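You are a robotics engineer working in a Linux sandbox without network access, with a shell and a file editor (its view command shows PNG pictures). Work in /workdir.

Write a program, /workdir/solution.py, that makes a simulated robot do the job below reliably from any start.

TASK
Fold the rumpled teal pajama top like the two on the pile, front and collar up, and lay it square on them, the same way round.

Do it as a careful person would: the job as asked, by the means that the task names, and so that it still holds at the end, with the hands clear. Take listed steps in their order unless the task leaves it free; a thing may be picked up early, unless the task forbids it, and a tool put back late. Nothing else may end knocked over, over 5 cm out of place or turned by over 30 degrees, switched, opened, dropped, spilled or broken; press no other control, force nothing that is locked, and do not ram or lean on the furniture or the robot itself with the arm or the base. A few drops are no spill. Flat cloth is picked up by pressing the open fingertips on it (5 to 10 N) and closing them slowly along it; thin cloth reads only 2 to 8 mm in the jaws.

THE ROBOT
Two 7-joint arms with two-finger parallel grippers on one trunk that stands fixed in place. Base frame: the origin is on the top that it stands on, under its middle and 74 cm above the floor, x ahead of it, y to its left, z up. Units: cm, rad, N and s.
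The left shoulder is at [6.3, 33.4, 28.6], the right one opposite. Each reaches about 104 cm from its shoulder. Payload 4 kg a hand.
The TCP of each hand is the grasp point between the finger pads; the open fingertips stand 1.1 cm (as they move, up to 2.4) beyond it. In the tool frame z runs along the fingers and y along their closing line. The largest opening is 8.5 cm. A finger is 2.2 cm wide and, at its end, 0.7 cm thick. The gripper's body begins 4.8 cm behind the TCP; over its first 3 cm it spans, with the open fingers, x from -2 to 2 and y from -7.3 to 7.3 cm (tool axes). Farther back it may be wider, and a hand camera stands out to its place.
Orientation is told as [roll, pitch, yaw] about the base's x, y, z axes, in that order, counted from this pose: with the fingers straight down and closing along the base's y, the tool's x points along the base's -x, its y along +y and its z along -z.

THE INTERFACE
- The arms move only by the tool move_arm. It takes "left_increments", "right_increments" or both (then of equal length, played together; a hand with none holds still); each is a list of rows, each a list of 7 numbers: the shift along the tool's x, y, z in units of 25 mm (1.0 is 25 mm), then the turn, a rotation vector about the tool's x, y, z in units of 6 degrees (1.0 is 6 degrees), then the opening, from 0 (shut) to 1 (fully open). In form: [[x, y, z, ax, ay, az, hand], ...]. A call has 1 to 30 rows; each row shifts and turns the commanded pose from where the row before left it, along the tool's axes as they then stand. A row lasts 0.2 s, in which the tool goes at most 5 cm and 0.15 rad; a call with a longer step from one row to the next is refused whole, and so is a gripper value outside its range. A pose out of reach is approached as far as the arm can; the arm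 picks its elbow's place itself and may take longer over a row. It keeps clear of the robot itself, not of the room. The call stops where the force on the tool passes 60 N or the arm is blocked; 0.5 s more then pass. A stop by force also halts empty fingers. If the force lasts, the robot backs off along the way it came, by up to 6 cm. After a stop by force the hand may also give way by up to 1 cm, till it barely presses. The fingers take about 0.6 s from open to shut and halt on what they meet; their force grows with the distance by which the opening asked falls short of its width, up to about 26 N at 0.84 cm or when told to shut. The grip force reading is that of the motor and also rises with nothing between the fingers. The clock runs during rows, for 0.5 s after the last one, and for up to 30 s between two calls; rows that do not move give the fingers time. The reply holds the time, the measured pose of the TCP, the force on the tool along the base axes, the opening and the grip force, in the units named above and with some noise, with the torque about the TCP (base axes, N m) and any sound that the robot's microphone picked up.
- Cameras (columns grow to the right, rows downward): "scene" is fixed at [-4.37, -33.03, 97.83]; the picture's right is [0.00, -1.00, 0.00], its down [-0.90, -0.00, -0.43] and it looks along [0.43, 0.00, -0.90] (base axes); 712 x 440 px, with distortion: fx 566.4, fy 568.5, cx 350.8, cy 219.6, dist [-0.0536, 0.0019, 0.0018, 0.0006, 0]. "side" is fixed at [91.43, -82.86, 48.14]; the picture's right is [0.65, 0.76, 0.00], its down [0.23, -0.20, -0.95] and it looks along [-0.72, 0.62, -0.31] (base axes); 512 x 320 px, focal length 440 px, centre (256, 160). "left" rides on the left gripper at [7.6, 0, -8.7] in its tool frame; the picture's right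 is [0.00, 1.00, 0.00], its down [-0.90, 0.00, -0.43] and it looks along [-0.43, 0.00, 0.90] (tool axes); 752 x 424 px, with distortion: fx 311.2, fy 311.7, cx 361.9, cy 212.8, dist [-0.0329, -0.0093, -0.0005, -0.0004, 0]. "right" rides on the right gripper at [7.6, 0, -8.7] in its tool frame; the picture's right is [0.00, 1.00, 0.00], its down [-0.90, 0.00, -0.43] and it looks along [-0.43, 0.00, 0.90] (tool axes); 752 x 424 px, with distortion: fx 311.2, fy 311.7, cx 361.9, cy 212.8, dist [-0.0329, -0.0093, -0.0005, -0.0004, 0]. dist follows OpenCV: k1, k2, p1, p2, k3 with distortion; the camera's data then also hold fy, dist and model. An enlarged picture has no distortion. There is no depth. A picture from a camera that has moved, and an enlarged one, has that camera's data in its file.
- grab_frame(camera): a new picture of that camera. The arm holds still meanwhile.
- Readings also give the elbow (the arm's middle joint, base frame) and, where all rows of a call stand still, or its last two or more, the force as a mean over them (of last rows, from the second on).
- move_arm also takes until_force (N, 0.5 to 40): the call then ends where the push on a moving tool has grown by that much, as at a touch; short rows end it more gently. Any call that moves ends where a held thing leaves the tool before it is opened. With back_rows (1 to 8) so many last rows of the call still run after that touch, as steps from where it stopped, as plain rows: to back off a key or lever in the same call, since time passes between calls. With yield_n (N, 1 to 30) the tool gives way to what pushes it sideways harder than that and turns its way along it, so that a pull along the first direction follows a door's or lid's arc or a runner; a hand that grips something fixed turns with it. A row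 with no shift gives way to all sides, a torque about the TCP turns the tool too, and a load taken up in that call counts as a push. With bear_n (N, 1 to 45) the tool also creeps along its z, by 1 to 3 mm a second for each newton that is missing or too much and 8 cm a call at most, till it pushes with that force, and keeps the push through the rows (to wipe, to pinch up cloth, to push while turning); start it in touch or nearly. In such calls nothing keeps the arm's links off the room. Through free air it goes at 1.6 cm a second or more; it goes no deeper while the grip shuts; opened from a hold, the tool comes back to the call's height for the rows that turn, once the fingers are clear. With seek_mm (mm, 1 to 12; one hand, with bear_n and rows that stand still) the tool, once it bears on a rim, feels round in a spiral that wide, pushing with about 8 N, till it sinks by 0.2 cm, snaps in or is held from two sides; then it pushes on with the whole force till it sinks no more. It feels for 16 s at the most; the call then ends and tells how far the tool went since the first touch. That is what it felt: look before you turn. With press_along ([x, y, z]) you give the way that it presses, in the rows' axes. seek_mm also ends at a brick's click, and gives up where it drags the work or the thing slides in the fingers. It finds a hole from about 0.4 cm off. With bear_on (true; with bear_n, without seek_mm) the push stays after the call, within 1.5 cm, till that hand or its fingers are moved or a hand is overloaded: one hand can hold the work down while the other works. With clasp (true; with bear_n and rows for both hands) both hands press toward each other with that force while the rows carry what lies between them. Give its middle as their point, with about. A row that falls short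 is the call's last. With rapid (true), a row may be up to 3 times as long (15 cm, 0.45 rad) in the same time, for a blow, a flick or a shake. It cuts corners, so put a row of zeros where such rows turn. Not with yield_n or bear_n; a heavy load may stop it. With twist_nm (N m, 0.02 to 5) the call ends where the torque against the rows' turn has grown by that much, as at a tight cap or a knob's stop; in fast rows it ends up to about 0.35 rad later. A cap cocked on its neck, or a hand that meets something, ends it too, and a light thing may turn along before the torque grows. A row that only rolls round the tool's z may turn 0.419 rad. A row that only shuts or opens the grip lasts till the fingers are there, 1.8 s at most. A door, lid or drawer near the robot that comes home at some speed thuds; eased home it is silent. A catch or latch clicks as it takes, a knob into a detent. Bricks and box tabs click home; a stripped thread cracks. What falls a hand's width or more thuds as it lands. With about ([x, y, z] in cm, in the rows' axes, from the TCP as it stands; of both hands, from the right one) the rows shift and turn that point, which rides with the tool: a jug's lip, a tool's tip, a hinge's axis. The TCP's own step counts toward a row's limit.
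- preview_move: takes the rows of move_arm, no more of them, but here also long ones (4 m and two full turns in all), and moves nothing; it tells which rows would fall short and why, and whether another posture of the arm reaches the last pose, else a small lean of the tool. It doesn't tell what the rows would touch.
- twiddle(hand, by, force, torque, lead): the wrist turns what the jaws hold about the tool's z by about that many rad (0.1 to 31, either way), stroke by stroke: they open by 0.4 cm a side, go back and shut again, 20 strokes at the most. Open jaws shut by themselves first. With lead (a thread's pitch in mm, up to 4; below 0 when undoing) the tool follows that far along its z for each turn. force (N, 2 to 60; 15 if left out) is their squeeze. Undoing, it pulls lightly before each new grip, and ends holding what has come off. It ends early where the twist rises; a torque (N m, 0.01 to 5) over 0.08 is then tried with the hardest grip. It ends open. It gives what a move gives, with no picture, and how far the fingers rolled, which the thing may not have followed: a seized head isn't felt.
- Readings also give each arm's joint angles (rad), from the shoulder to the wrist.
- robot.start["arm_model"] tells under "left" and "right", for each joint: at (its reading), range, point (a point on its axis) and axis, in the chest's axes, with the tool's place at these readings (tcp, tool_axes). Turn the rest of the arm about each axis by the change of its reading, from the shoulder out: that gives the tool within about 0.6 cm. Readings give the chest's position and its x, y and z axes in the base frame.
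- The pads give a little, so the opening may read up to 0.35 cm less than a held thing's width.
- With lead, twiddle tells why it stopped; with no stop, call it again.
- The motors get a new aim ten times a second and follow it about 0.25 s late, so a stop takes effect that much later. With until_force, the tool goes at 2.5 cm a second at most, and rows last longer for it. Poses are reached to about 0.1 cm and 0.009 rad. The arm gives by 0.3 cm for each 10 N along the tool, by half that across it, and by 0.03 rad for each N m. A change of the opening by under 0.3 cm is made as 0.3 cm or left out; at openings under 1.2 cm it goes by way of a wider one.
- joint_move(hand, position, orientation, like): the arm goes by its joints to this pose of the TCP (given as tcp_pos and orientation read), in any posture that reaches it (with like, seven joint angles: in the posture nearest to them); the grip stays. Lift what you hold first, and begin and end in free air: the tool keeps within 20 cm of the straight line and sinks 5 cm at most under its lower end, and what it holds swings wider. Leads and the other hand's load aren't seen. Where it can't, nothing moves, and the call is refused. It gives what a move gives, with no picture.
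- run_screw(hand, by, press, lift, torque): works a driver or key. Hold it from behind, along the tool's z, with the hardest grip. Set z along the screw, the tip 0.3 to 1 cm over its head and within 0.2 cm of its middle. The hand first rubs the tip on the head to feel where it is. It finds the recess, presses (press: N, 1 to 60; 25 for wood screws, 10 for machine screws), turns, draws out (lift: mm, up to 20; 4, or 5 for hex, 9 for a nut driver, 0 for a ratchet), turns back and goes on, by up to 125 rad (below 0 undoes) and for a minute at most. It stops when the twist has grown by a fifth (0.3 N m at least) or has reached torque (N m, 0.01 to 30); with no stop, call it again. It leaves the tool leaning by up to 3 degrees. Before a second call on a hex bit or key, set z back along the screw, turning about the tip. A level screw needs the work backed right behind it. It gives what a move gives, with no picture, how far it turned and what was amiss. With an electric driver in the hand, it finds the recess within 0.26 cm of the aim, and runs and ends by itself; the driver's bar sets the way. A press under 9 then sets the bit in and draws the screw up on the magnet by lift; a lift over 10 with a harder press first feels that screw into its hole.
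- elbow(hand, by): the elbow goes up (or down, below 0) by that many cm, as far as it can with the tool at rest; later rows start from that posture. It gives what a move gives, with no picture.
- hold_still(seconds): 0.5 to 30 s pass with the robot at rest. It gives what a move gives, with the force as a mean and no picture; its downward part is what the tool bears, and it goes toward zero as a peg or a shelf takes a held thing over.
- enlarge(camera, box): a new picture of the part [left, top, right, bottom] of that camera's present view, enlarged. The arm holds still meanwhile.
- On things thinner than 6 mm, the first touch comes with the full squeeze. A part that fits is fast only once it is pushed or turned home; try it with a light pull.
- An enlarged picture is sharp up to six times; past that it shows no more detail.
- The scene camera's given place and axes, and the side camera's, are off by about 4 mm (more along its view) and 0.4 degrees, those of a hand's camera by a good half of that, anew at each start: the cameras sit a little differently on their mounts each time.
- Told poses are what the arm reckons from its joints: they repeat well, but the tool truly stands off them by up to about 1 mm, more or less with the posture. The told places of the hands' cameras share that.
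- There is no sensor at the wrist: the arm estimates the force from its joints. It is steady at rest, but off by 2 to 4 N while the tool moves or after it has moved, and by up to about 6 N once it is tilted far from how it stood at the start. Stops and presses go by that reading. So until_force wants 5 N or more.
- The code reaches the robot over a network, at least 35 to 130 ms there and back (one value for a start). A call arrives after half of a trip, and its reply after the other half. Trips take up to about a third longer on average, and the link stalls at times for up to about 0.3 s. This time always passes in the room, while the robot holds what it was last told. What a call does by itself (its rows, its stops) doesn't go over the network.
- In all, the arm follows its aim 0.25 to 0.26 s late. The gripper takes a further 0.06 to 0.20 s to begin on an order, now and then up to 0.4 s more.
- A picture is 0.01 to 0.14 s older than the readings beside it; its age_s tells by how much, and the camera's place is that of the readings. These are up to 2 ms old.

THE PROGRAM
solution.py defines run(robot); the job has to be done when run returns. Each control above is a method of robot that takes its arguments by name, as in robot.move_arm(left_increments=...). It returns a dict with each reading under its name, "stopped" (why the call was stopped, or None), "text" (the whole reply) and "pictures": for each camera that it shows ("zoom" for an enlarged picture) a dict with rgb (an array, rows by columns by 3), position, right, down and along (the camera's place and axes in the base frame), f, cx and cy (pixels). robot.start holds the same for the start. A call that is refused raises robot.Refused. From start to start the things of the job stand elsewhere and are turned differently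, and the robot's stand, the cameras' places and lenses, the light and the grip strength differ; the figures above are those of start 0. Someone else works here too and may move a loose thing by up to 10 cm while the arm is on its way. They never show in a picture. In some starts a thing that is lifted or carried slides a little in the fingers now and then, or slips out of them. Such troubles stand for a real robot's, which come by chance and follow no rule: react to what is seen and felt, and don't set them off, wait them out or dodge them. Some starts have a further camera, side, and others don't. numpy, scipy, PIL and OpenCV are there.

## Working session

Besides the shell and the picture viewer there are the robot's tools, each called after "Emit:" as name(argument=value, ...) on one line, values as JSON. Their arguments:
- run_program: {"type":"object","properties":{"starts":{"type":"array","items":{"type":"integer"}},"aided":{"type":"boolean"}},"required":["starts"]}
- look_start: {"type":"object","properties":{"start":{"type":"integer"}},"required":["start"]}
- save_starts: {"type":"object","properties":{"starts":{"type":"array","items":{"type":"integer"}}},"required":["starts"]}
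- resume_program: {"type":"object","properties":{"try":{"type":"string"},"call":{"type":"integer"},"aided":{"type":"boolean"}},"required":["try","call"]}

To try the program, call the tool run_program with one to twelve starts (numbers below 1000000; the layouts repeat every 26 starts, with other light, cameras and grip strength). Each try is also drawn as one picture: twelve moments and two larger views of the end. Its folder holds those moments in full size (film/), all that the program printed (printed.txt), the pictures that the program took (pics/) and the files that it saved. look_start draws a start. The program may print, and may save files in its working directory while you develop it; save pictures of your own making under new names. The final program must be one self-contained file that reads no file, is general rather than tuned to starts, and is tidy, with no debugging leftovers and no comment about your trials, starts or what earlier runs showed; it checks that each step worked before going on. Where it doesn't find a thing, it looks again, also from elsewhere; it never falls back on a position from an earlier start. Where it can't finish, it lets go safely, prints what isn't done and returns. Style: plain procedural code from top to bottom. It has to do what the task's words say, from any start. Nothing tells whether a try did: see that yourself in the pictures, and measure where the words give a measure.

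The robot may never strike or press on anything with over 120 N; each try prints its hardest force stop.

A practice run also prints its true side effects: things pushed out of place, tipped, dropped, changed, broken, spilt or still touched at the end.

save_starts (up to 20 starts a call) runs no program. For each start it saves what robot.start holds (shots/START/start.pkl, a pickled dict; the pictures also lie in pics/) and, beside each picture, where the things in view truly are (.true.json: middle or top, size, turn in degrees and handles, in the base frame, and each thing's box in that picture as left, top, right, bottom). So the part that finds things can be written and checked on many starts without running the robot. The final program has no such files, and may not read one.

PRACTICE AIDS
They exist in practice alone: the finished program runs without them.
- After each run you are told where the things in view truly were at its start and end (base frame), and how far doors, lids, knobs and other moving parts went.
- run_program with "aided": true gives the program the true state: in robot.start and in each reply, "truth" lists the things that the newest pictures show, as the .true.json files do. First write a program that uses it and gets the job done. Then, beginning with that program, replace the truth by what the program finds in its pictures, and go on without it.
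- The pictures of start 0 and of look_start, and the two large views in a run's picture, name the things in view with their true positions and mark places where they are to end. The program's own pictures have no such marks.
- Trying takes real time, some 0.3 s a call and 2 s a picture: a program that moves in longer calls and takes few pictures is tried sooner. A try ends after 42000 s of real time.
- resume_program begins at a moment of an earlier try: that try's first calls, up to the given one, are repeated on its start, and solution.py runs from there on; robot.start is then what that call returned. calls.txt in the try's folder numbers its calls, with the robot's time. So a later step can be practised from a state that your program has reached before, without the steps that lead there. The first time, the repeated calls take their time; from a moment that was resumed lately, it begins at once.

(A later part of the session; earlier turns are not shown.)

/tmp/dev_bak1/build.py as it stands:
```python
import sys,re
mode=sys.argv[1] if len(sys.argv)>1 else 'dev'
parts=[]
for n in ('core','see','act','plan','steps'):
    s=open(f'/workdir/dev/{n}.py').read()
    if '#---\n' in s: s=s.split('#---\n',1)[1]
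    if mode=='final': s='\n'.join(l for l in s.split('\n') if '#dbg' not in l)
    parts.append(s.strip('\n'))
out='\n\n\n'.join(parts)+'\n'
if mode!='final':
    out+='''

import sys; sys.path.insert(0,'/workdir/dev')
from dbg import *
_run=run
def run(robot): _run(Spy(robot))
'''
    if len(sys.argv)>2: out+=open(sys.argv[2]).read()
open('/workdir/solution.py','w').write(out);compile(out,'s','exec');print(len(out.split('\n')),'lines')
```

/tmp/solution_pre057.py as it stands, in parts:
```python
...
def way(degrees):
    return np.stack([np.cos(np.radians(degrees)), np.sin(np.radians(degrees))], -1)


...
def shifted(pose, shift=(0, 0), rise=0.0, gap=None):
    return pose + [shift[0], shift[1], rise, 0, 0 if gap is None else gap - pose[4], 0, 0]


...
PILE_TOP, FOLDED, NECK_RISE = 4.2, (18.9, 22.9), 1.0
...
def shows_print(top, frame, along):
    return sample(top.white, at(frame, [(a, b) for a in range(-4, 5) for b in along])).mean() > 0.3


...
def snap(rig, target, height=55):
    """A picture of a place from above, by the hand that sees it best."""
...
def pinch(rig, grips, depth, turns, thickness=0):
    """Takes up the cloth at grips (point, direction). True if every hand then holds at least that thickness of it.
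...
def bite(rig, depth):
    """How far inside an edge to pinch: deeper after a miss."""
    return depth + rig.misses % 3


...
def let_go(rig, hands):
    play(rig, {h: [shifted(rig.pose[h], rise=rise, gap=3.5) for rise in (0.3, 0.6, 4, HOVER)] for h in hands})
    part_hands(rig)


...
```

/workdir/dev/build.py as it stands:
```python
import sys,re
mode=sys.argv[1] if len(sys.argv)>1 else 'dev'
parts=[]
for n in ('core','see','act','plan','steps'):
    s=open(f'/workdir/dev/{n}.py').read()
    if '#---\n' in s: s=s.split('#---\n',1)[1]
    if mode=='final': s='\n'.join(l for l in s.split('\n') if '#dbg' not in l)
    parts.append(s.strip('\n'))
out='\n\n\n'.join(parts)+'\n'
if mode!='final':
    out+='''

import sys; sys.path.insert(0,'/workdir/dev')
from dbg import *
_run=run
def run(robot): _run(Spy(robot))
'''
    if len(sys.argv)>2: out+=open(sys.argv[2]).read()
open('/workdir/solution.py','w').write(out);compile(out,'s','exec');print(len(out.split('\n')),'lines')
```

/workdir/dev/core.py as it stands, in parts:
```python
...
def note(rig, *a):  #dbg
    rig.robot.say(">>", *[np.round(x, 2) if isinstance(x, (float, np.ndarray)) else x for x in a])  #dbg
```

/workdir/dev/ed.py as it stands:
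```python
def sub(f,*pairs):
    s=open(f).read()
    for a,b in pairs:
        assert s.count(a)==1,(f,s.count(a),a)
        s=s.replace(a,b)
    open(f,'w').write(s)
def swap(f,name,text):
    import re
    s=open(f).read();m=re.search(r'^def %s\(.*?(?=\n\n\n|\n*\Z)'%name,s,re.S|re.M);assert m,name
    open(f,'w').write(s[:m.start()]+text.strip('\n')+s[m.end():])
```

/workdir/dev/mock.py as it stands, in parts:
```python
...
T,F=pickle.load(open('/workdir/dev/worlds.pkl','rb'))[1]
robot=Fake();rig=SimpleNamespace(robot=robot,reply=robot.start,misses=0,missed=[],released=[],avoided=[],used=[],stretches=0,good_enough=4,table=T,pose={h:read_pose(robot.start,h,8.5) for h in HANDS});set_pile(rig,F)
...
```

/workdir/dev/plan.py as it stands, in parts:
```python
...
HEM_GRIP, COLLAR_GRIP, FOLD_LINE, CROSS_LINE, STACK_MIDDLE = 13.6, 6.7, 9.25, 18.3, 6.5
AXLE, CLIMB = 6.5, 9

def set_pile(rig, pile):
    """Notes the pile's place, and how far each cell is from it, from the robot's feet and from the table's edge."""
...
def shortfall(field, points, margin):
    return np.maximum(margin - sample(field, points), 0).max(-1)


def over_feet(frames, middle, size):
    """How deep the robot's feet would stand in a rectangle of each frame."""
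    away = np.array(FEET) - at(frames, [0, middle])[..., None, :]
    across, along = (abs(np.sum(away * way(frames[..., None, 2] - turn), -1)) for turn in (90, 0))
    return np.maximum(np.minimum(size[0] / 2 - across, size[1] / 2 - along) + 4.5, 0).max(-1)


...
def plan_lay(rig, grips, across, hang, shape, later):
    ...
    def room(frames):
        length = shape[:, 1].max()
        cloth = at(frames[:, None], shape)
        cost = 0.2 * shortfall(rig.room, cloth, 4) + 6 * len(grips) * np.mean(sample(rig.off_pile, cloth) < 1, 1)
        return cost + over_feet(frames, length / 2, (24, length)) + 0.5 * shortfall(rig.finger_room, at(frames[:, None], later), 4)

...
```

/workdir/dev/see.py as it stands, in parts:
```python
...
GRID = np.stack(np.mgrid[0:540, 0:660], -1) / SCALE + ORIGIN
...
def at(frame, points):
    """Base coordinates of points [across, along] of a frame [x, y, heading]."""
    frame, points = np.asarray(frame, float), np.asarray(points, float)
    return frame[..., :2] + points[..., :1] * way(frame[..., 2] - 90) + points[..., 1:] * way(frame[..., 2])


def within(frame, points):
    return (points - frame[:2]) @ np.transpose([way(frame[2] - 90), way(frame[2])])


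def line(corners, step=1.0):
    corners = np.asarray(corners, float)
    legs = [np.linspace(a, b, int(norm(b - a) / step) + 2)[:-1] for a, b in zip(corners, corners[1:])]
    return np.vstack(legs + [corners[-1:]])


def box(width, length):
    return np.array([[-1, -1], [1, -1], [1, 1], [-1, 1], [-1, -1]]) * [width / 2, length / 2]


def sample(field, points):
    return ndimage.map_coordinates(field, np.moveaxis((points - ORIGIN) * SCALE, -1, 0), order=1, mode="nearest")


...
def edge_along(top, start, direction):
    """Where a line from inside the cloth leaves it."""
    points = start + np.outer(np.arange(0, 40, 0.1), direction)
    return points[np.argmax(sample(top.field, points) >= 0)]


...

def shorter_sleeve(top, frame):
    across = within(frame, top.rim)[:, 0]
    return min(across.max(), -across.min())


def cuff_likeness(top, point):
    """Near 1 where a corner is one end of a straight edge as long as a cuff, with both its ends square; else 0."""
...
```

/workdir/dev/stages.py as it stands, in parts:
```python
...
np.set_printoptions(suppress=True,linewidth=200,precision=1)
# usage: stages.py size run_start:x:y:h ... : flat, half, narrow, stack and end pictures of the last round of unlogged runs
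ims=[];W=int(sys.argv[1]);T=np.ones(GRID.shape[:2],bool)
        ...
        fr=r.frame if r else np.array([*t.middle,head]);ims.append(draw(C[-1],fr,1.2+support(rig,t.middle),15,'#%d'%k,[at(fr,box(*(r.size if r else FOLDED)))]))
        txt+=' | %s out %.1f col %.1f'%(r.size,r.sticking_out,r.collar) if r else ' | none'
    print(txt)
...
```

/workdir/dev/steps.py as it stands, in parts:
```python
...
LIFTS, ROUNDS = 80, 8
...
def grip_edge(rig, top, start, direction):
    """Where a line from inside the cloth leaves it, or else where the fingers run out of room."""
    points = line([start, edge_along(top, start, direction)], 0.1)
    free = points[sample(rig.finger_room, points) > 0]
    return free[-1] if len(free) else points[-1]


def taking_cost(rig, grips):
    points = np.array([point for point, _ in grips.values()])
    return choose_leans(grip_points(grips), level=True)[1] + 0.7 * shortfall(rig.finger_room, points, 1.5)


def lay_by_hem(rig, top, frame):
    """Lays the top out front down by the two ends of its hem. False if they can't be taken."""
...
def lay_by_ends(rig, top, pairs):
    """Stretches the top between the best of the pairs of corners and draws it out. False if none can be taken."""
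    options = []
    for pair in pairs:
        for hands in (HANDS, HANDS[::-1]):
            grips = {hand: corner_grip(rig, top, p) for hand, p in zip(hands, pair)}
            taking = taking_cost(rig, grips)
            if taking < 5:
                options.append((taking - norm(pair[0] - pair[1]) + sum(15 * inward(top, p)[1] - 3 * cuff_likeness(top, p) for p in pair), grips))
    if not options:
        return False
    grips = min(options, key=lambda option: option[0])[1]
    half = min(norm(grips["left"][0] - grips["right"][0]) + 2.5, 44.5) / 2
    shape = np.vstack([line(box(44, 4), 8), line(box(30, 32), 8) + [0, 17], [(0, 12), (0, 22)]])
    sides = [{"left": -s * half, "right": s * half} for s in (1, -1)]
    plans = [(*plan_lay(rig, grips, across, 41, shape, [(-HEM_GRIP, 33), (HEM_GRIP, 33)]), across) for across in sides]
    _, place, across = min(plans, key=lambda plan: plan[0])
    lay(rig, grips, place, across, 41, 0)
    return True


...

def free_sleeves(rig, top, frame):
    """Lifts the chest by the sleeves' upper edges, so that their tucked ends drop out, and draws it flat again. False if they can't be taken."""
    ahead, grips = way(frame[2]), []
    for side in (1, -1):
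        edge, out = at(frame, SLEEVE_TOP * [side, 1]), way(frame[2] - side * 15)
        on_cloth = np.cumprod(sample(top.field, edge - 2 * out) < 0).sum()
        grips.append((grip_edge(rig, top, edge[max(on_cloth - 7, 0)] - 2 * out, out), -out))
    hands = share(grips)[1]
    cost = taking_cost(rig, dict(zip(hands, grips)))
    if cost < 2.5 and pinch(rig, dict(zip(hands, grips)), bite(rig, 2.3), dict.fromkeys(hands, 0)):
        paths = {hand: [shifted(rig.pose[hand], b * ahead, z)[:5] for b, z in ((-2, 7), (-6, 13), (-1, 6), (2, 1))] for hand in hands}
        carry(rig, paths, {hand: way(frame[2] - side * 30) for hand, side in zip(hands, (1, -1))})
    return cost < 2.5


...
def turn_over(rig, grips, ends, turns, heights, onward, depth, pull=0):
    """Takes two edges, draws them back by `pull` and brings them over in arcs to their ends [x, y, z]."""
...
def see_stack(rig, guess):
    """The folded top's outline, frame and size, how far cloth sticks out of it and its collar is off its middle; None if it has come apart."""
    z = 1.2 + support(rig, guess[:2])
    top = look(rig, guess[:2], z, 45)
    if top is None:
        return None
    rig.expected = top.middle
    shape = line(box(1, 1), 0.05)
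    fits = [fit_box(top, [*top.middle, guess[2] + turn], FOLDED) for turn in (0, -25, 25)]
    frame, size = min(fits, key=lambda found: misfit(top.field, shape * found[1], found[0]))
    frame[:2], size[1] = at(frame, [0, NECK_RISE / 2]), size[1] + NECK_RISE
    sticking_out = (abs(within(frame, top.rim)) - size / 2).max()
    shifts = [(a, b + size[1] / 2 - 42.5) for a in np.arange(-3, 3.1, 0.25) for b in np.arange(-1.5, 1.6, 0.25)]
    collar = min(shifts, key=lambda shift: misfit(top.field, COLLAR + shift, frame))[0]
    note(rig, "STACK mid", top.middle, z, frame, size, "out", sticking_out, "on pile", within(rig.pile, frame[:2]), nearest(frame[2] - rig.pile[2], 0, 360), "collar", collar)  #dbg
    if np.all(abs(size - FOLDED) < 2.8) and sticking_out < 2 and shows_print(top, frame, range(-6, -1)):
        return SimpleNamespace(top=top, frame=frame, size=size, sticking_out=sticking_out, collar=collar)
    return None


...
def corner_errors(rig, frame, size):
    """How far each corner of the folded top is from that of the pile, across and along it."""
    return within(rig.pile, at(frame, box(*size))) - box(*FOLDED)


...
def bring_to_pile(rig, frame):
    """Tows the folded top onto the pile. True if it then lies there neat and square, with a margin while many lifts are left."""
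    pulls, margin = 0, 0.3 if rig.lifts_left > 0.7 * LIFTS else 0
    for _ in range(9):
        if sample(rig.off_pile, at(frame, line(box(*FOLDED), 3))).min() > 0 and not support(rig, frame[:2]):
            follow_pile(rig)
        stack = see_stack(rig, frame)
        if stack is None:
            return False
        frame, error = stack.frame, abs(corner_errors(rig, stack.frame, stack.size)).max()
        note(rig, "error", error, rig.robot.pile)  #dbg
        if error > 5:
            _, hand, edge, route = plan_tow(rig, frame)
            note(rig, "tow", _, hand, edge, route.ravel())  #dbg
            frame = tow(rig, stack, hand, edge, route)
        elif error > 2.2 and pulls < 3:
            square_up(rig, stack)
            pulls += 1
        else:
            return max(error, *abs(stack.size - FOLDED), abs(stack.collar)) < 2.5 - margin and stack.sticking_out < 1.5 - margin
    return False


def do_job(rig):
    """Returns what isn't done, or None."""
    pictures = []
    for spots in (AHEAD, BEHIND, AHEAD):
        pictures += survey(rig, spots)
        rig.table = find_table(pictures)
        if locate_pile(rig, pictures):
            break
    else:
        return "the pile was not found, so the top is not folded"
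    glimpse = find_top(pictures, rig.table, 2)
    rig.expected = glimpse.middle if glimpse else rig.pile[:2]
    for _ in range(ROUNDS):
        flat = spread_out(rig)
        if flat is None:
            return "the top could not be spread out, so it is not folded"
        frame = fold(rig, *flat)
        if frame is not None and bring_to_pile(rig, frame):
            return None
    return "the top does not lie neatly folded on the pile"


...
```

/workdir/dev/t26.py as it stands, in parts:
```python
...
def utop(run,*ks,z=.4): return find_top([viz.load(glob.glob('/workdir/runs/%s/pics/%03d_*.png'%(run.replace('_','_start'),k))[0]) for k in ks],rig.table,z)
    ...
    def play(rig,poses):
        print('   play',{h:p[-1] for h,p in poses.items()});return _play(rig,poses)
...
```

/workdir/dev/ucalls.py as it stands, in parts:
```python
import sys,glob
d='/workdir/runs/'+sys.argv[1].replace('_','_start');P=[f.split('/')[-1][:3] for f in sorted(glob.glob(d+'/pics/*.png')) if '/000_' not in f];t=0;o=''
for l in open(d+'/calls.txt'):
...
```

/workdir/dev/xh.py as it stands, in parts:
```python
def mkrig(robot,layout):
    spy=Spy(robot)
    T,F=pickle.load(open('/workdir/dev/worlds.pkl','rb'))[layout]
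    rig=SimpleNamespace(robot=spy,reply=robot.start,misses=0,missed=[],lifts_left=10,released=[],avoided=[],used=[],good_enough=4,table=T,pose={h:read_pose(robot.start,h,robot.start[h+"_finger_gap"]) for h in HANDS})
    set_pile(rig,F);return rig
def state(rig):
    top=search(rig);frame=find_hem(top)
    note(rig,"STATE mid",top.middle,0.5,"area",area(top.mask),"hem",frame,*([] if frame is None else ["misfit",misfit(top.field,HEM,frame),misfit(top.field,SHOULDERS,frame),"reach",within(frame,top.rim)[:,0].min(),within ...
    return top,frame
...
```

```bash
cd /workdir/dev; cat ucalls.py; sed -i "s#sorted(glob.glob(d+'/pics/\*.png'))#sorted(glob.glob(d+'/pics/*.png'),key=lambda f:int(f.split('/')[-1].split('_')[0]))#" ucalls.py; python3 ucalls.py 058_132 | grep -o "\[[0-9]*:p\(096\|132\|139\|234\|240\|281\|434\|445\|455\)" | tr '\n' ' '; python3 ucalls.py 058_144 | grep -o "\[[0-9]*:p\(127\|144\|149\)" | tr '\n' ' '; head -5 ../runs/058_start132/calls.txt; cat x1.py | head -30; sed -n 1,12p steps.py; sed -n 165,270p steps.py
```

```text
import sys,glob
d='/workdir/runs/'+sys.argv[1].replace('_','_start');P=[f.split('/')[-1][:3] for f in sorted(glob.glob(d+'/pics/*.png')) if '/000_' not in f];t=0;o=''
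for l in open(d+'/calls.txt'):
    w=l.split();n,s,name=w[0],float(w[1]),w[3]
    if name=='grab_frame': o+=f' [{n}:p{P.pop(0)}]'
    else: o+=' %s%.1f'%(name[0],s-t)+(' '.join(w[4:]))
    t=s
print(o)
[72:p096 [101:p132 [107:p139 [193:p234 [199:p240 [237:p281 [378:p434 [388:p445 [398:p455 [96:p127 [110:p144 1 7.8 s joint_move
2 15.4 s joint_move
3 16.2 s joint_move
4 17.2 s move_arm
5 17.2 s grab_frame
def mkrig(robot,layout):
    spy=Spy(robot)
    T,F=pickle.load(open('/workdir/dev/worlds.pkl','rb'))[layout]
    rig=SimpleNamespace(robot=spy,reply=robot.start,misses=0,lifts_left=10,released=[],avoided=[],good_enough=4,table=T,pose={h:read_pose(robot.start,h,robot.start[h+"_finger_gap"]) for h in HANDS})
    set_pile(rig,F);return rig
def state(rig):
    top=search(rig);frame=find_hem(top)
    note(rig,"STATE mid",top.middle,0.5,"area",area(top.mask),"hem",frame,*([] if frame is None else ["misfit",misfit(top.field,HEM,frame),misfit(top.field,SHOULDERS,frame),"reach",within(frame,top.rim)[:,0].min(),within(frame,top.rim)[:,0].max()]))
    return top,frame
def counter():
    n=int(open('/tmp/count').read());open('/tmp/count','w').write(str(n+1));return n
def side_pic(rig,name,p):
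    hand=min(HANDS,key=lambda h:norm(SHOULDER[h][:2]-p[:2]))
    import viz
    if 'side' in CAM:
        u,v=viz.project(CAM['side'],np.array([*p[:2],4.]))
        cv2.imwrite(name+'.jpg',rig.robot._r.enlarge(camera='side',box=[int(np.clip(u-100,0,310)),int(np.clip(v-60,0,199)),int(np.clip(u+100,200,511)),int(np.clip(v+60,120,319))])['pictures']['zoom']['rgb'][...,::-1])
def run(robot):
    global CAM
    CAM={'side':{k:np.array(x) if isinstance(x,list) else x for k,x in robot.grab_frame(camera='side')['pictures']['side'].items()}}
    rig=mkrig(robot,0);rig.expected=np.array([39.,22])
    top,frame=state(rig)
    for _ in range(3):
        frame=flat_frame(top,frame)
        if shorter_sleeve(top,frame)>20: break
        free_sleeves(rig,top,frame)
        top,frame=state(rig)
    stack=fold(rig,top,flat_frame(top,frame))
    if stack is None: return
    side_pic(rig,'s1',stack)
from plan import *
#---
LIFTS, ROUNDS = 80, 8


def locate_pile(rig, pictures):
    """Looks closely at the likeliest places in the pictures until one is the pile."""
    ruled_out = ~rig.table
    for _ in range(3):
        near = spot_pile(pictures, rig.table, ruled_out)
        if check_pile(rig, near):
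            return True

def spread_out(rig):
    """Works the top until it lies flat, front down and with room to be folded. Its outline and frame, or None."""
    hem_lays = stretches = tugs = 0
    while True:
        top = search(rig)
        if top is None:
            return None
        hem = None if hem_lays and area(top.mask) < 900 else find_hem(top)
        flat = None if hem is None else flat_frame(top, hem)
        placed = flat is not None and not shows_print(top, flat, WHALE) and work_cost(rig, flat) < rig.good_enough
        note(rig, "STATE mid", top.middle, 0.5, "area", area(top.mask), "hem", hem, *([] if hem is None else ["misfit", misfit(top.field, HEM, hem), misfit(top.field, SHOULDERS, hem), "reach", shorter_sleeve(top, hem), "print", shows_print(top, hem, WHALE), "flat", flat is not None, placed]))  #dbg
        if placed and shorter_sleeve(top, flat) > (18 if tugs else 20):
            return top, flat
        if rig.lifts_left <= 0:
            return None
        rig.lifts_left -= 1
        chest = find_chest(top) if hem is None else hem
        if chest is None and not hem_lays:
            hem = find_hem(top, half=True)
        note(rig, "chest", chest, "hem", hem)  #dbg
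        opening_up = stretches == 0 or stretches < 3 and area(top.mask) > 780
        if placed and tugs < 3 and rig.misses < 2 and free_sleeves(rig, top, flat):
            tugs += 1
        elif placed and shorter_sleeve(top, flat) > 18:
            return top, flat
        elif hem is not None and rig.misses < 2 and hem_lays < 3 and lay_by_hem(rig, top, hem):
            hem_lays, tugs = hem_lays + (not rig.misses), 0
        elif chest is not None and rig.misses < 4 and stretches < 5 and lay_by_ends(rig, top, sleeve_ends(top, chest)):
            hem_lays, stretches = 0, stretches + (not rig.misses)
        elif opening_up and rig.misses < 3 and lay_by_ends(rig, top, far_corners(rig, top)):
            hem_lays, stretches = 0, stretches + (not rig.misses)
        else:
            lay_by_corner(rig, top)
            hem_lays = stretches = 0


def turn_over(rig, grips, ends, turns, heights, onward, depth, pull=0):
    """Takes two edges, draws them back by `pull` and brings them over in arcs to their ends [x, y, z]."""
    hands = share(grips, [ends])[1]
    if not pinch(rig, dict(zip(hands, grips)), depth, dict(zip(hands, turns))):
        return False
    paths = {}
    for hand, end, turn, height in zip(hands, ends, turns, heights):
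        start = shifted(rig.pose[hand], -pull * onward, min(pull, 1.5))
        paths[hand] = [shifted(rig.pose[hand], -onward, 1)[:5], start[:5]] if pull else []
        paths[hand] += [np.array([*(start[:2] + (end[:2] - start[:2]) * (1 - np.cos(t)) / 2),
                                  start[2] + (end[2] - start[2]) * t / np.pi + height * np.sin(t), start[3] + turn * t / np.pi, 0])
                        for t in np.linspace(0, np.pi, 8)[1:]]
    return carry(rig, paths, dict.fromkeys(hands, onward))


def fold_side(rig, top, frame, side):
    """Folds one side and its sleeve over the back, by the hem's corner and the sleeve's end."""
    over = -side * way(frame[2] - 90)
    depth = bite(rig, 2.3)
    hem = grip_edge(rig, top, at(frame, [side * 12, 2.2]), -over)
    cuff = grip_edge(rig, top, at(frame, [side * 12, 28.7]), -over)
    most = np.clip(12 * (side * within(frame, cuff)[0] - 19.5), 0, 20)
    slant = np.clip(nearest(angle(inward(top, cuff, 2.3)[0]) - angle(over), 0, 360), -most, most)
    into = way(angle(over) + slant)
    (hem_a, hem_b), (cuff_a, cuff_b) = within(frame, np.array([hem + depth * over, cuff + depth * into])) * [side, 1]
    ends = [(2 * FOLD_LINE - hem_a, hem_b, 1.4), (max(2 * FOLD_LINE + 1 - cuff_a, -2.5), cuff_b, 1.5)]
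    ends = [np.array([*at(frame, [side * a, b]), z]) for a, b, z in ends]
    note(rig, "side", side, hem_a, hem_b, cuff_a, cuff_b, slant)  #dbg
    return turn_over(rig, [(hem, over), (cuff, into)], ends, (0, -2 * slant), (3.5, 0.6 * (cuff_a - FOLD_LINE) + 1), over, depth)


def fold_across(rig, top, frame, pull):
    """Brings the collar end over the hem, so that the front faces up."""
    back, depth = -way(frame[2]), bite(rig, 4)
    edges = [grip_edge(rig, top, at(frame, [a, 35]), -back) for a in (-COLLAR_GRIP, COLLAR_GRIP)]
    ends = [np.array([*at(frame, [a, 2 * CROSS_LINE + pull + depth - b]), 1.8]) for a, b in within(frame, np.array(edges))]
    return turn_over(rig, [(edge, back) for edge in edges], ends, (0, 0), (14.5, 14.5), back, depth, pull)


def side_edge(side, folded):
    return line([(side * FOLD_LINE, 38), (side * FOLD_LINE, 1)] if side in folded else [(side * 15.9, 20), (side * 15.4, 1)])


def fold(rig, top, frame):
    """Makes the three folds, checking each. The frame of the folded top, or None."""
    folded, rig.misses = [], 0
    while rig.misses < 5:
        if len(folded) == 2:
            pull = plan_cross(rig, frame)[1]
            note(rig, "cross", pull)  #dbg
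            fold_across(rig, top, frame, pull)
            if not rig.misses:
                return stack_at(frame, pull)
        else:
            side = -1 if folded else 1
            fold_side(rig, top, frame, side)
            folded += [] if rig.misses else [side]
        top = look(rig, at(frame, [0, 21]), 0.6)
        if top is None:
            return None
        rig.expected = top.middle
        edges = [side_edge(side, folded) for side in (1, -1) if folded != [side]]
        frame = fit(top.field, np.vstack(edges + [line([(-8, 0), (8, 0)]), COLLAR]), frame)
        note(rig, "FOLDED mid", top.middle, 0.6, folded, frame, *[-sample(top.field, at(frame, side_edge(s, folded)))[::9] for s in (1, -1)])  #dbg
        if max(misfit(top.field, side_edge(side, folded), frame) for side in (1, -1)) > 1.7:
            return None
    rig.avoided.append(frame)
    rig.misses = rig.good_enough = 0
    return None
```

```bash
cd /workdir/dev; cp -r /workdir/dev /tmp/dev_058; cat > /tmp/e.py <<'E'
from ed import *
s=open('see.py').read()
old='''def shorter_sleeve(top, frame):
    across = within(frame, top.rim)[:, 0]
    return min(across.max(), -across.min())


'''
sub('see.py',(old,''))
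sub('plan.py',('AXLE, CLIMB = 6.5, 9','ASIDE, AXLE, CLIMB = 6, 6.5, 9'),
 ('''        cost = 0.2 * shortfall(rig.room, cloth, 4) + 6 * len(grips) * np.mean(sample(rig.off_pile, cloth) < 1, 1)
''','''        off_table = (sample(rig.off_pile, cloth) < 1) | (sample(rig.floor, cloth) < -3)
        cost = 0.2 * shortfall(rig.room, cloth, 4) + 6 * len(grips) * off_table.mean(1)
'''),
 ('''def over_feet(''','''def cramped(rig, frame, side):
    """How short of room one sleeve of the flat top is beside the pile."""
    return shortfall(rig.off_pile, at(frame, [(side * 20.5, 28.7), (side * 19, 41)]), 3)


def over_feet('''))
sub('steps.py',
 ('''line(box(30, 32), 8) + [0, 17], [(0, 12), (0, 22)]])''','''line(box(30, 32), 8) + [0, 17], line(box(12, 15), 8) + [0, 17]])'''),
 ('''def free_sleeves(''','''def sleeves_out(rig, top, frame):
    """True if each sleeve lies out from the body, or has no room to."""
    return all((side * within(frame, top.rim)[:, 0]).max() > 18 or cramped(rig, frame, side) for side in (1, -1))


def free_sleeves('''),
 ('''    cost = taking_cost(rig, dict(zip(hands, grips)))
    if cost < 2.5 and pinch(''','''    possible = taking_cost(rig, dict(zip(hands, grips))) < 2.5 and not any(cramped(rig, frame, side) for side in (1, -1))
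    if possible and pinch('''),
 ('    return cost < 2.5\n','    return possible\n'),
 ('"reach", shorter_sleeve(top, hem),','"reach", within(hem, top.rim)[:, 0].min(), within(hem, top.rim)[:, 0].max(), "cramped", cramped(rig, hem, -1), cramped(rig, hem, 1),'),
 ('''        if placed and shorter_sleeve(top, flat) > (18 if tugs else 20):
''','''        ready = placed and sleeves_out(rig, top, flat)
        if ready and (tugs or rig.lifts_left <= 0):
'''),
 ('elif placed and shorter_sleeve(top, flat) > 18:','elif ready:'),
 ('''    cuff = grip_edge(rig, top, at(frame, [side * 12, 28.7]), -over)
''','''    sleeve = side * within(frame, edge_along(top, at(frame, [0, 28.7]), -over))[0]
    cuff = grip_edge(rig, top, at(frame, [side * 12, np.interp(sleeve, [17, 19], [33, 28.7])]), -over)
'''),
 ('''def fold_across(''','''def draw_aside(rig, top, frame, side):
    """Draws the top away from the pile by its folded side."""
    out, depth = side * way(frame[2] - 90), bite(rig, 2.3)
    edges = [edge_along(top, at(frame, [0, b]), out) for b in (5, 33)]
    ends = [np.array([*(edge + (ASIDE - depth) * out), 1.2]) for edge in edges]
    return turn_over(rig, [(edge, -out) for edge in edges], ends, (0, 0), (1, 1), out, depth)


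def fold_across('''),
 ('''    folded, rig.misses = [], 0
''','''    first = min((1, -1), key=lambda side: cramped(rig, frame, side))
    folded, roomy, rig.misses = [], cramped(rig, frame, -first) < 2, 0
'''),
 ('''        else:
            side = -1 if folded else 1
''','''        elif folded and not roomy:
            draw_aside(rig, top, frame, first)
            if not rig.misses:
                roomy, frame = True, np.array([*at(frame, [first * ASIDE, 0]), frame[2]])
        else:
            side = -first if folded else first
'''))
E
PYTHONPATH=. python3 /tmp/e.py
cat > t27.py <<'E'
from t26 import *
R="057_130:57.7:-26.4:91 057_131:84.2:-30.8:136 057_133:80.7:-34.4:136 057_133:80.7:-34.4:136:138 057_133:80.7:-34.4:136:373 057_134:56.4:27.7:181 058_144:51.0:1.4:140 058_144:51.0:1.4:140:546 058_144:51.0:1.4:140:555 058_135:59.5:-6.1:136 058_136:-12.7:21.4:-89 058_140:52.8:-21.9:90 058_145:37.9:70.1:226 058_153:46.4:27.7:181 058_154:26.4:27.7:181 058_155:27.2:45.4:226 058_141:84.2:-30.9:136"
robot.say=lambda *a:0
for a in R.split():
    n,x,y,h,*k=a.split(':');F=np.array([x,y,h],float);rig.table=norm(GRID-F[:2],axis=2)<30;set_pile(rig,F)
    k=int(k[0]) if k else max(int(f.split('/')[-1].split('_')[0]) for f in glob.glob('/workdir/runs/'+n.replace('_','_start')+'/pics/*.png'))
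    t=utop(n,k,z=5.4);steps.look=lambda *a:t;r=see_stack(rig,F.copy())
    if not r: print(n,k,None);continue
    w,l=r.size/2;C=np.array([(-w,-l),(w,-l),(w,l-2),(-w,l-2)])
    c=t.rim.astype('f4');rect=cv2.minAreaRect(c)[1]
    print(n,k,r.size,'corner gaps',sample(t.field,at(r.frame,C)),'fill %.3f'%(cv2.contourArea(c)/np.prod(rect)),'rect',np.sort(rect),'out %.1f col %.1f'%(r.sticking_out,r.collar),abs(corner_errors(rig,r.frame,r.size)).max().round(1))
E
python3 t27.py
```

```text
057_130 247 [20.  24.1] corner gaps [0.3 1.  0.2 0.7] fill 0.907 rect [20.5 24.2] out 0.3 col 0.8 1.9
057_131 138 [20.1 24.4] corner gaps [1.4 1.1 1.6 1.3] fill 0.868 rect [21.7 24.5] out 1.0 col 0.2 1.4
057_133 650 [19.1 22. ] corner gaps [ 0.5  0.8 -0.5 -0.1] fill 0.885 rect [19.8 22.4] out 0.8 col 2.2 0.8
057_133 138 [19.  23.5] corner gaps [ 2.4  1.  -0.5  2.3] fill 0.822 rect [20.3 24.9] out 0.9 col 2.2 1.4
057_133 373 [18.8 23.4] corner gaps [0.4 1.6 0.3 0. ] fill 0.871 rect [20.5 23.3] out 1.3 col 0.8 1.1
057_134 198 [17.9 23.8] corner gaps [ 0.3  1.2 -0.2  0.4] fill 0.890 rect [18.7 24. ] out 0.5 col 0.8 1.4
058_144 946 [19.  22.6] corner gaps [ 0.6  0.6 -0.   0.6] fill 0.914 rect [19.4 22.7] out 0.2 col 0.0 0.9Traceback (most recent call last):
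  File "/workdir/dev/t27.py", line 7, in <module>
    t=utop(n,k,z=5.4);steps.look=lambda *a:t;r=see_stack(rig,F.copy())
  File "/workdir/dev/t26.py", line 4, in utop
    def utop(run,*ks,z=.4): return find_top([viz.load(glob.glob('/workdir/runs/%s/pics/%03d_*.png'%(run.replace('_','_start'),k))[0]) for k in ks],rig.table,z)
                                                      ~~~~~~~~~~~~~~~~~~~~~~~~~~~~~~~~~~~~~~~~~~~~~~~~~~~~~~~~~~~~~~~~~~~~~~~~~~~^^^
IndexError: list index out of range
```

```bash
cd /workdir/dev; ls ../runs/058_start144/pics | grep "^5[2-6].*png" | tr '\n' ' '; sed -i 's/ 058_144:51.0:1.4:140:546//' t27.py; python3 t27.py | tail -9
```

```text
522_left.png 532_left.png 536_right.png 548_left.png 555_left.png 558_left.png 567_right.png 058_144 555 [18.5 22.9] corner gaps [ 0.2  0.7 -0.2  0.8] fill 0.896 rect [19.2 23. ] out 0.5 col 2.8 1.3
058_135 215 [19.  23.6] corner gaps [ 0.7  1.1 -0.6  0.3] fill 0.876 rect [19.8 24.5] out 0.8 col 0.5 1.1
058_136 195 [18.1 24.5] corner gaps [ 0.3  1.6 -0.2  0.1] fill 0.883 rect [18.8 25. ] out 0.8 col 1.0 1.6
058_140 225 [19.2 24.4] corner gaps [ 0.8  0.5 -0.3  0.1] fill 0.907 rect [19.7 24.7] out 0.3 col -0.2 1.1
058_145 168 [20.  21.1] corner gaps [0.3 1.5 0.4 1.8] fill 0.849 rect [21.  22.2] out 0.9 col 2.2 1.8
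058_153 228 [19.  22.3] corner gaps [0.4 1.8 0.6 0.1] fill 0.860 rect [19.3 23.7] out 0.7 col 1.2 0.7
058_154 240 [18.8 22.2] corner gaps [0.4 1.  0.2 0.1] fill 0.889 rect [19.8 22. ] out 0.8 col 1.2 2.3
058_155 165 [20.5 22.9] corner gaps [0.8 1.  0.8 1.7] fill 0.877 rect [22.2 22.6] out 1.1 col 1.2 1.2
058_141 218 [18.8 23.8] corner gaps [ 0.4  0.5  0.6 -0. ] fill 0.916 rect [19.1 24. ] out 0.2 col 0.2 0.8
```

```bash
cd /workdir/dev; cat > /tmp/e.py <<'E'
from ed import *
sub('steps.py',
 ('LIFTS, ROUNDS = 80, 8','LIFTS, LIFTS_TO_FOLD = 90, 4'),
 ('''    """The folded top's outline, frame and size, how far cloth sticks out of it and its collar is off its middle; None if it has come apart."""''',
  '''    """The folded top's outline, frame and size, how far its collar is off its middle, and its worst flaw as a part of what is allowed.

    None if it has come apart."""'''),
 ('''    if np.all(abs(size - FOLDED) < 2.8) and sticking_out < 2 and shows_print(top, frame, range(-6, -1)):
        return SimpleNamespace(top=top, frame=frame, size=size, sticking_out=sticking_out, collar=collar)
''','''    extent = np.ptp(within(frame, top.rim), axis=0)
    unsquare = 1 - cv2.contourArea(top.rim.astype(np.float32)) / extent.prod()
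    flaw = max(*abs(size - FOLDED) / 2.5, *abs(extent - FOLDED) / 2.5, sticking_out / 1.5, abs(collar) / 2.3, unsquare / 0.175)
    note(rig, "flaw", flaw, extent, unsquare)  #dbg
    if flaw < 1.5 and shows_print(top, frame, range(-6, -1)):
        return SimpleNamespace(top=top, frame=frame, size=size, collar=collar, flaw=flaw)
'''),
 ('''    pulls, margin = 0, 0.3 if rig.lifts_left > 0.7 * LIFTS else 0
''','''    pulls, allowed = 0, 0.85 if rig.lifts_left > 0.6 * LIFTS else 1
'''),
 ('''            return max(error, *abs(stack.size - FOLDED), abs(stack.collar)) < 2.5 - margin and stack.sticking_out < 1.5 - margin
''','''            return error < 2.5 and stack.flaw < allowed
'''),
 ('''    for _ in range(ROUNDS):
''','''    while rig.lifts_left > 3 * LIFTS_TO_FOLD:
'''),
 ('''            return None
    return "the top does not lie''','''            return None
        rig.lifts_left -= LIFTS_TO_FOLD
    return "the top does not lie'''))
sub('t27.py',("'out %.1f col %.1f'%(r.sticking_out,r.collar)","'flaw %.2f col %.1f'%(r.flaw,r.collar),np.ptp(within(r.frame,t.rim),axis=0)"))
for f in ('fst.py','ust.py','stages.py'):
    s=open(f).read().replace('r.sticking_out','r.flaw').replace('out %.1f','flaw %.2f');open(f,'w').write(s)
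E
PYTHONPATH=. python3 /tmp/e.py; python3 t27.py | cut -d' ' -f1,2,10-
cat > x.py <<'E'
exec(open('/workdir/dev/xh.py').read())
def run(robot):
    rig=mkrig(robot,2);set_pile(rig,np.array([45.1,1.9,131]));rig.expected=np.array([23.,-2])
    def peek(n):
        rig.robot.grab_frame(camera='left');note(rig,n,rig.robot.pile)
    top,frame=state(rig);note(rig,rig.robot.pile)
    global pinch
    old=pinch
    def pinch(rig,grips,*a):
        r=old(rig,grips,*a);peek('pinched')
        for z in (2,4):
            play(rig,{h:[shifted(rig.pose[h],rise=z)] for h in grips});peek('up')
        return r
    lay_by_hem(rig,top,frame);pinch=old
    top,frame=state(rig);note(rig,rig.robot.pile)
E
python3 build.py dev x.py
```

```text
057_130 247  0.2 0.7] fill 0.907 rect [20.5 24.2] flaw 0.64 col 0.8 [20.5 24.2] 1.9
057_131 138 1.3] fill 0.868 rect [21.7 24.5] flaw 1.11 col 0.2 [21.7 24.5] 1.4
057_133 650  0.8 -0.5 -0.1] fill 0.885 rect [19.8 22.4] flaw 0.98 col 2.2 [20.  22.3] 0.8
057_133 138  1.  -0.5  2.3] fill 0.822 rect [20.3 24.9] flaw 1.06 col 2.2 [20.7 24.7] 1.4
057_133 373 0. ] fill 0.871 rect [20.5 23.3] flaw 0.89 col 0.8 [20.4 23.4] 1.1
057_134 198 1.2 -0.2  0.4] fill 0.890 rect [18.7 24. ] flaw 0.65 col 0.8 [18.7 24. ] 1.4
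058_144 946  0.6 -0.   0.6] fill 0.914 rect [19.4 22.7] flaw 0.49 col 0.0 [19.4 22.7] 0.9
058_144 555 0.7 -0.2  0.8] fill 0.896 rect [19.2 23. ] flaw 1.20 col 2.8 [19.3 22.9] 1.3
058_135 215  1.1 -0.6  0.3] fill 0.876 rect [19.8 24.5] flaw 0.72 col 0.5 [20.1 24.2] 1.1
058_136 195 1.6 -0.2  0.1] fill 0.883 rect [18.8 25. ] flaw 0.81 col 1.0 [19.1 24.9] 1.6
058_140 225 0.5 -0.3  0.1] fill 0.907 rect [19.7 24.7] flaw 0.75 col -0.2 [19.7 24.8] 1.1
058_145 168 0.4 1.8] fill 0.849 rect [21.  22.2] flaw 0.98 col 2.2 [21.1 22. ] 1.8
058_153 228 0.6 0.1] fill 0.860 rect [19.3 23.7] flaw 0.84 col 1.2 [19.6 23.6] 0.7
058_154 240 0.2 0.1] fill 0.889 rect [19.8 22. ] flaw 0.66 col 1.2 [19.9 22.1] 2.3
058_155 165 0.8 1.7] fill 0.877 rect [22.2 22.6] flaw 1.37 col 1.2 [22.3 22.8] 1.2
058_141 218 0.5  0.6 -0. ] fill 0.916 rect [19.1 24. ] flaw 0.50 col 0.2 [19.1 24.1] 0.8
1381 lines
```

Emit:
resume_program(try="058_start132", call=388, aided=true)

```text
start 132: the program crashed; ended at 1424 s after 7 calls; force stops 0; side effects: none; picture: runs/059_start132/film.png
truly, at the start (base frame, cm): teal pajama top middle [29.5, -18.0, 2.2], its own corners (two of the hem, then the upper outer ends) [[34.8, -19.8, 0.3], [28.8, -18.2, 0.2], [31.4, -11.3, 0.1], [24.8, -29.4, 0.2]], the middle of its top edge [23.8, -17.4, 0.2], 22% lying open; folded pajama top middle [45.3, 1.0, 3.1], turned 46.0 degrees; folded pajama top middle [44.7, 1.4, 1.0], turned 44.0 degrees
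truly, at the end (base frame, cm): teal pajama top middle [19.9, -23.9, 1.5], its own corners (two of the hem, then the upper outer ends) [[35.0, -40.3, -2.2], [18.9, -24.0, 0.2], [2.3, -20.0, 0.1], [34.5, -32.3, 0.1]], the middle of its top edge [22.8, -18.2, 1.7], 35% lying open
Traceback (most recent call last):
  File "solution.py", line 1379, in run
    lay_by_hem(rig,top,frame);pinch=old
    ~~~~~~~~~~^^^^^^^^^^^^^^^
  File "solution.py", line 1009, in lay_by_hem
    flip = -1 if shows_print(top, frame, WHALE) else 1
                 ~~~~~~~~~~~^^^^^^^^^^^^^^^^^^^
  File "solution.py", line 491, in shows_print
    return sample(top.white, at(frame, [(a, b) for a in range(-4, 5) for b in along])).mean() > 0.3
                             ~~^^^^^^^^^^^^^^^^^^^^^^^^^^^^^^^^^^^^^^^^^^^^^^^^^^^^^^
  File "solution.py", line 236, in at
    return frame[..., :2] + points[..., :1] * way(frame[..., 2] - 90) + points[..., 1:] * way(frame[..., 2])
           ~~~~~^^^^^^^^^
IndexError: too many indices for array: array is 0-dimensional, but 1 were indexed
```

```bash
cd /workdir/dev; cat > x.py <<'E'
exec(open('/workdir/dev/xh.py').read())
def run(robot):
    rig=mkrig(robot,2)
    def peek(n):
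        rig.robot.grab_frame(camera='left');note(rig,n,rig.robot.pile)
    snap(rig,rig.pile[:2],45);note(rig,rig.robot.pile)
    for p,h,d in (((44.6,0.8),149.5,2.3),((45.3,3.7),154.7,2.3),((49,-5),200,2.3),((45,2),150,0)):
        rig.misses=0
        r=pinch(rig,{'left':(np.array(p),way(h))},d,{'left':160});peek('pinched %s'%r)
        if r: let_go(rig,['left']);peek('after')
E
python3 build.py dev x.py
```

```text
1376 lines
```

Emit:
run_program(starts=[132], aided=true)

```text
start 132: the program ran to its end; ended at 47 s after 24 calls; force stops 0; side effects: none; picture: runs/060_start132/film.png
truly, at the start (base frame, cm): teal pajama top middle [29.5, -18.0, 2.2], its own corners (two of the hem, then the upper outer ends) [[34.8, -19.8, 0.3], [28.8, -18.2, 0.2], [31.4, -11.3, 0.1], [24.8, -29.4, 0.2]], the middle of its top edge [23.8, -17.4, 0.2], 22% lying open; folded pajama top middle [45.3, 1.0, 3.1], turned 46.0 degrees; folded pajama top middle [44.7, 1.4, 1.0], turned 44.0 degrees
truly, at the end (base frame, cm): teal pajama top middle [29.5, -18.0, 2.2], its own corners (two of the hem, then the upper outer ends) [[34.8, -19.8, 0.3], [28.8, -18.2, 0.2], [31.4, -11.3, 0.1], [24.8, -29.4, 0.2]], the middle of its top edge [23.8, -17.4, 0.2], 22% lying open; folded pajama top middle [45.3, 1.0, 3.1], turned 46.0 degrees; folded pajama top middle [44.7, 1.4, 1.0], turned 44.0 degrees
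```

```bash
cd /workdir/runs; cut -c1-200 060_start132/log.txt | tail -62
```

```text
#1 joint_move t=7.9 (+7.9, 0 rows) real 6s 
     r [30.03, -61.65, 34.27] [ -0.  15. 130.] F [0.1, -1.0, 1.1] gap 8.52 0.1 q [-1.  -0.  -0.1  1.8 -0.   1.1  0. ]
#2 joint_move t=15.5 (+7.6, 0 rows) real 6s 
     l [41.29, 4.29, 34.69] [ -0.  14. 141.] F [0.2, 0.3, 0.1] gap 8.52 0.1 q [ 0.7  0.2  0.   1.6 -0.   1.1  0. ]
#3 move_arm t=16.5 (+1.0, 2 rows) real 1s 
     l [41.29, 4.28, 34.68] [ -0.  14. 141.] F [0.2, 0.4, 0.1] gap 8.52 0.1 q [ 0.7  0.2  0.   1.6 -0.   1.1  0. ]
#4 pic p01 left [[34.8, -19.8, 0.3], [28.8, -18.2, 0.2], [31.4, -11.3, 0.1], [24.8, -29.4, 0.2]] neck [23.8, -17.4, 0.2] open 0.22 top 6.5
>> {'name': 'folded pajama top', 'centre': [45.3, 1.0, 3.1], 'size': [18.9, 22.9, 2.1], 'yaw': 46.0, 'tilt': 0, 'foot_top_z': [2.1, 4.2]}
#5 joint_move t=21.4 (+4.9, 0 rows) real 3s 
     l [43.93, 1.19, 17.57] [-0.  0. 60.] F [1.0, 1.0, -0.5] gap 8.52 0.0 q [ 0.7  0.6  0.1  1.5 -0.   1.   1.4]
#6 move_arm t=23.1 (+1.7, 6 rows) real 2s 
     l [43.89, 1.23, 6.6] [ 0.  0. 59.] F [-0.3, -0.5, 0.7] gap 3.0 0.1 q [ 0.7  0.7  0.1  1.7 -0.   0.8  1.5]
#7 move_arm t=24.1 (+1.0, 2 rows) real 1s 
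     l [42.62, 1.95, 6.69] [ 0.  0. 59.] F [-0.6, -0.5, -0.9] gap 0.0 29.2 q [ 0.7  0.7  0.   1.7 -0.   0.7  1.4]
>> MISS [0.0]
#8 move_arm t=25.8 (+1.7, 5 rows) real 1s 
     l [42.61, 2.01, 17.73] [ 0.  0. 59.] F [0.2, -1.0, 0.6] gap 3.48 0.0 q [ 0.7  0.5  0.   1.6 -0.   1.   1.4]
>> FAILED PINCH
#9 pic p02 left [[34.8, -19.8, 0.3], [28.8, -18.2, 0.2], [31.4, -11.3, 0.1], [24.8, -29.4, 0.2]] neck [23.8, -17.4, 0.2] open 0.22 top 6.5
>> pinched False {'name': 'folded pajama top', 'centre': [45.3, 1.0, 3.1], 'size': [18.9, 22.9, 2.1], 'yaw': 46.0, 'tilt': 0, 'foot_top_z': [2.1, 4.2]}
#10 joint_move t=26.7 (+0.9, 0 rows) real 1s 
     l [44.6, 4.06, 17.55] [ 0.  0. 65.] F [-0.8, -1.1, -0.8] gap 3.48 0.1 q [ 0.7  0.5  0.1  1.6 -0.   1.   1.4]
#11 move_arm t=28.4 (+1.7, 6 rows) real 2s 
     l [44.56, 4.08, 6.56] [ 0. -0. 65.] F [1.1, -0.3, 0.2] gap 3.0 0.0 q [ 0.7  0.7  0.   1.7 -0.   0.7  1.4]
#12 move_arm t=29.4 (+1.0, 2 rows) real 1s 
     l [43.21, 4.66, 6.64] [ 0. -0. 65.] F [1.0, -1.0, 0.4] gap 0.0 30.7 q [ 0.7  0.7  0.   1.8 -0.   0.7  1.4]
>> MISS [0.0]
#13 move_arm t=31.1 (+1.7, 5 rows) real 1s 
     l [43.23, 4.68, 17.72] [-0.  0. 65.] F [0.1, 0.6, -0.3] gap 3.48 0.0 q [ 0.7  0.5  0.1  1.6 -0.   1.   1.4]
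>> FAILED PINCH
#14 pic p03 left [[34.8, -19.8, 0.3], [28.8, -18.2, 0.2], [31.4, -11.3, 0.1], [24.8, -29.4, 0.2]] neck [23.8, -17.4, 0.2] open 0.22 top 6.5
>> pinched False {'name': 'folded pajama top', 'centre': [45.3, 1.0, 3.1], 'size': [18.9, 22.9, 2.1], 'yaw': 46.0, 'tilt': 0, 'foot_top_z': [2.1, 4.2]}
#15 joint_move t=34.5 (+3.4, 0 rows) real 2s 
     l [48.24, -5.29, 17.56] [  0.  -0. 110.] F [0.0, 0.8, 0.1] gap 3.48 0.0 q [ 0.7  0.7  0.   1.2 -0.   1.2  0.5]
#16 move_arm t=36.2 (+1.7, 6 rows) real 2s 
     l [48.22, -5.29, 6.57] [  0.  -0. 110.] F [1.2, 0.6, 1.8] gap 3.0 0.0 q [0.7 0.9 0.  1.3 0.  0.9 0.5]
#17 move_arm t=37.1 (+0.9, 2 rows) real 1s 
     l [46.86, -5.79, 6.62] [  0.  -0. 110.] F [1.5, -0.1, -0.9] gap 0.0 30.4 q [0.8 0.8 0.  1.4 0.  0.9 0.5]
>> MISS [0.0]
#18 move_arm t=38.7 (+1.6, 5 rows) real 1s 
     l [46.84, -5.76, 17.69] [  0.  -0. 110.] F [0.3, -0.1, -0.7] gap 3.48 0.1 q [ 0.8  0.7 -0.   1.3  0.   1.2  0.5]
>> FAILED PINCH
#19 pic p04 left [[34.8, -19.8, 0.3], [28.8, -18.2, 0.2], [31.4, -11.3, 0.1], [24.8, -29.4, 0.2]] neck [23.8, -17.4, 0.2] open 0.22 top 6.5
>> pinched False {'name': 'folded pajama top', 'centre': [45.3, 1.0, 3.1], 'size': [18.9, 22.9, 2.1], 'yaw': 46.0, 'tilt': 0, 'foot_top_z': [2.1, 4.2]}
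#20 joint_move t=42.3 (+3.6, 0 rows) real 3s 
     l [45.22, 1.83, 17.6] [ 0.  0. 60.] F [0.1, -0.5, -0.9] gap 3.48 0.1 q [ 0.7  0.6  0.   1.5 -0.   1.1  1.4]
#21 move_arm t=44.0 (+1.7, 6 rows) real 2s 
     l [45.22, 1.81, 6.56] [ 0. -0. 60.] F [1.3, -0.9, 0.4] gap 2.88 0.0 q [ 0.7  0.7  0.   1.6 -0.   0.8  1.5]
#22 move_arm t=45.0 (+1.0, 2 rows) real 1s 
     l [44.8, 2.15, 6.67] [ 0.  0. 60.] F [-0.9, -0.2, 0.4] gap 0.0 30.6 q [ 0.7  0.7  0.   1.7 -0.   0.8  1.5]
>> MISS [0.0]
#23 move_arm t=46.5 (+1.5, 5 rows) real 1s 
     l [44.79, 2.18, 17.68] [ 0.  0. 60.] F [0.6, -1.3, -1.1] gap 3.48 0.1 q [ 0.7  0.6  0.   1.5 -0.   1.1  1.4]
>> FAILED PINCH
#24 pic p05 left [[34.8, -19.8, 0.3], [28.8, -18.2, 0.2], [31.4, -11.3, 0.1], [24.8, -29.4, 0.2]] neck [23.8, -17.4, 0.2] open 0.22 top 6.5
>> pinched False {'name': 'folded pajama top', 'centre': [45.3, 1.0, 3.1], 'size': [18.9, 22.9, 2.1], 'yaw': 46.0, 'tilt': 0, 'foot_top_z': [2.1, 4.2]}
```

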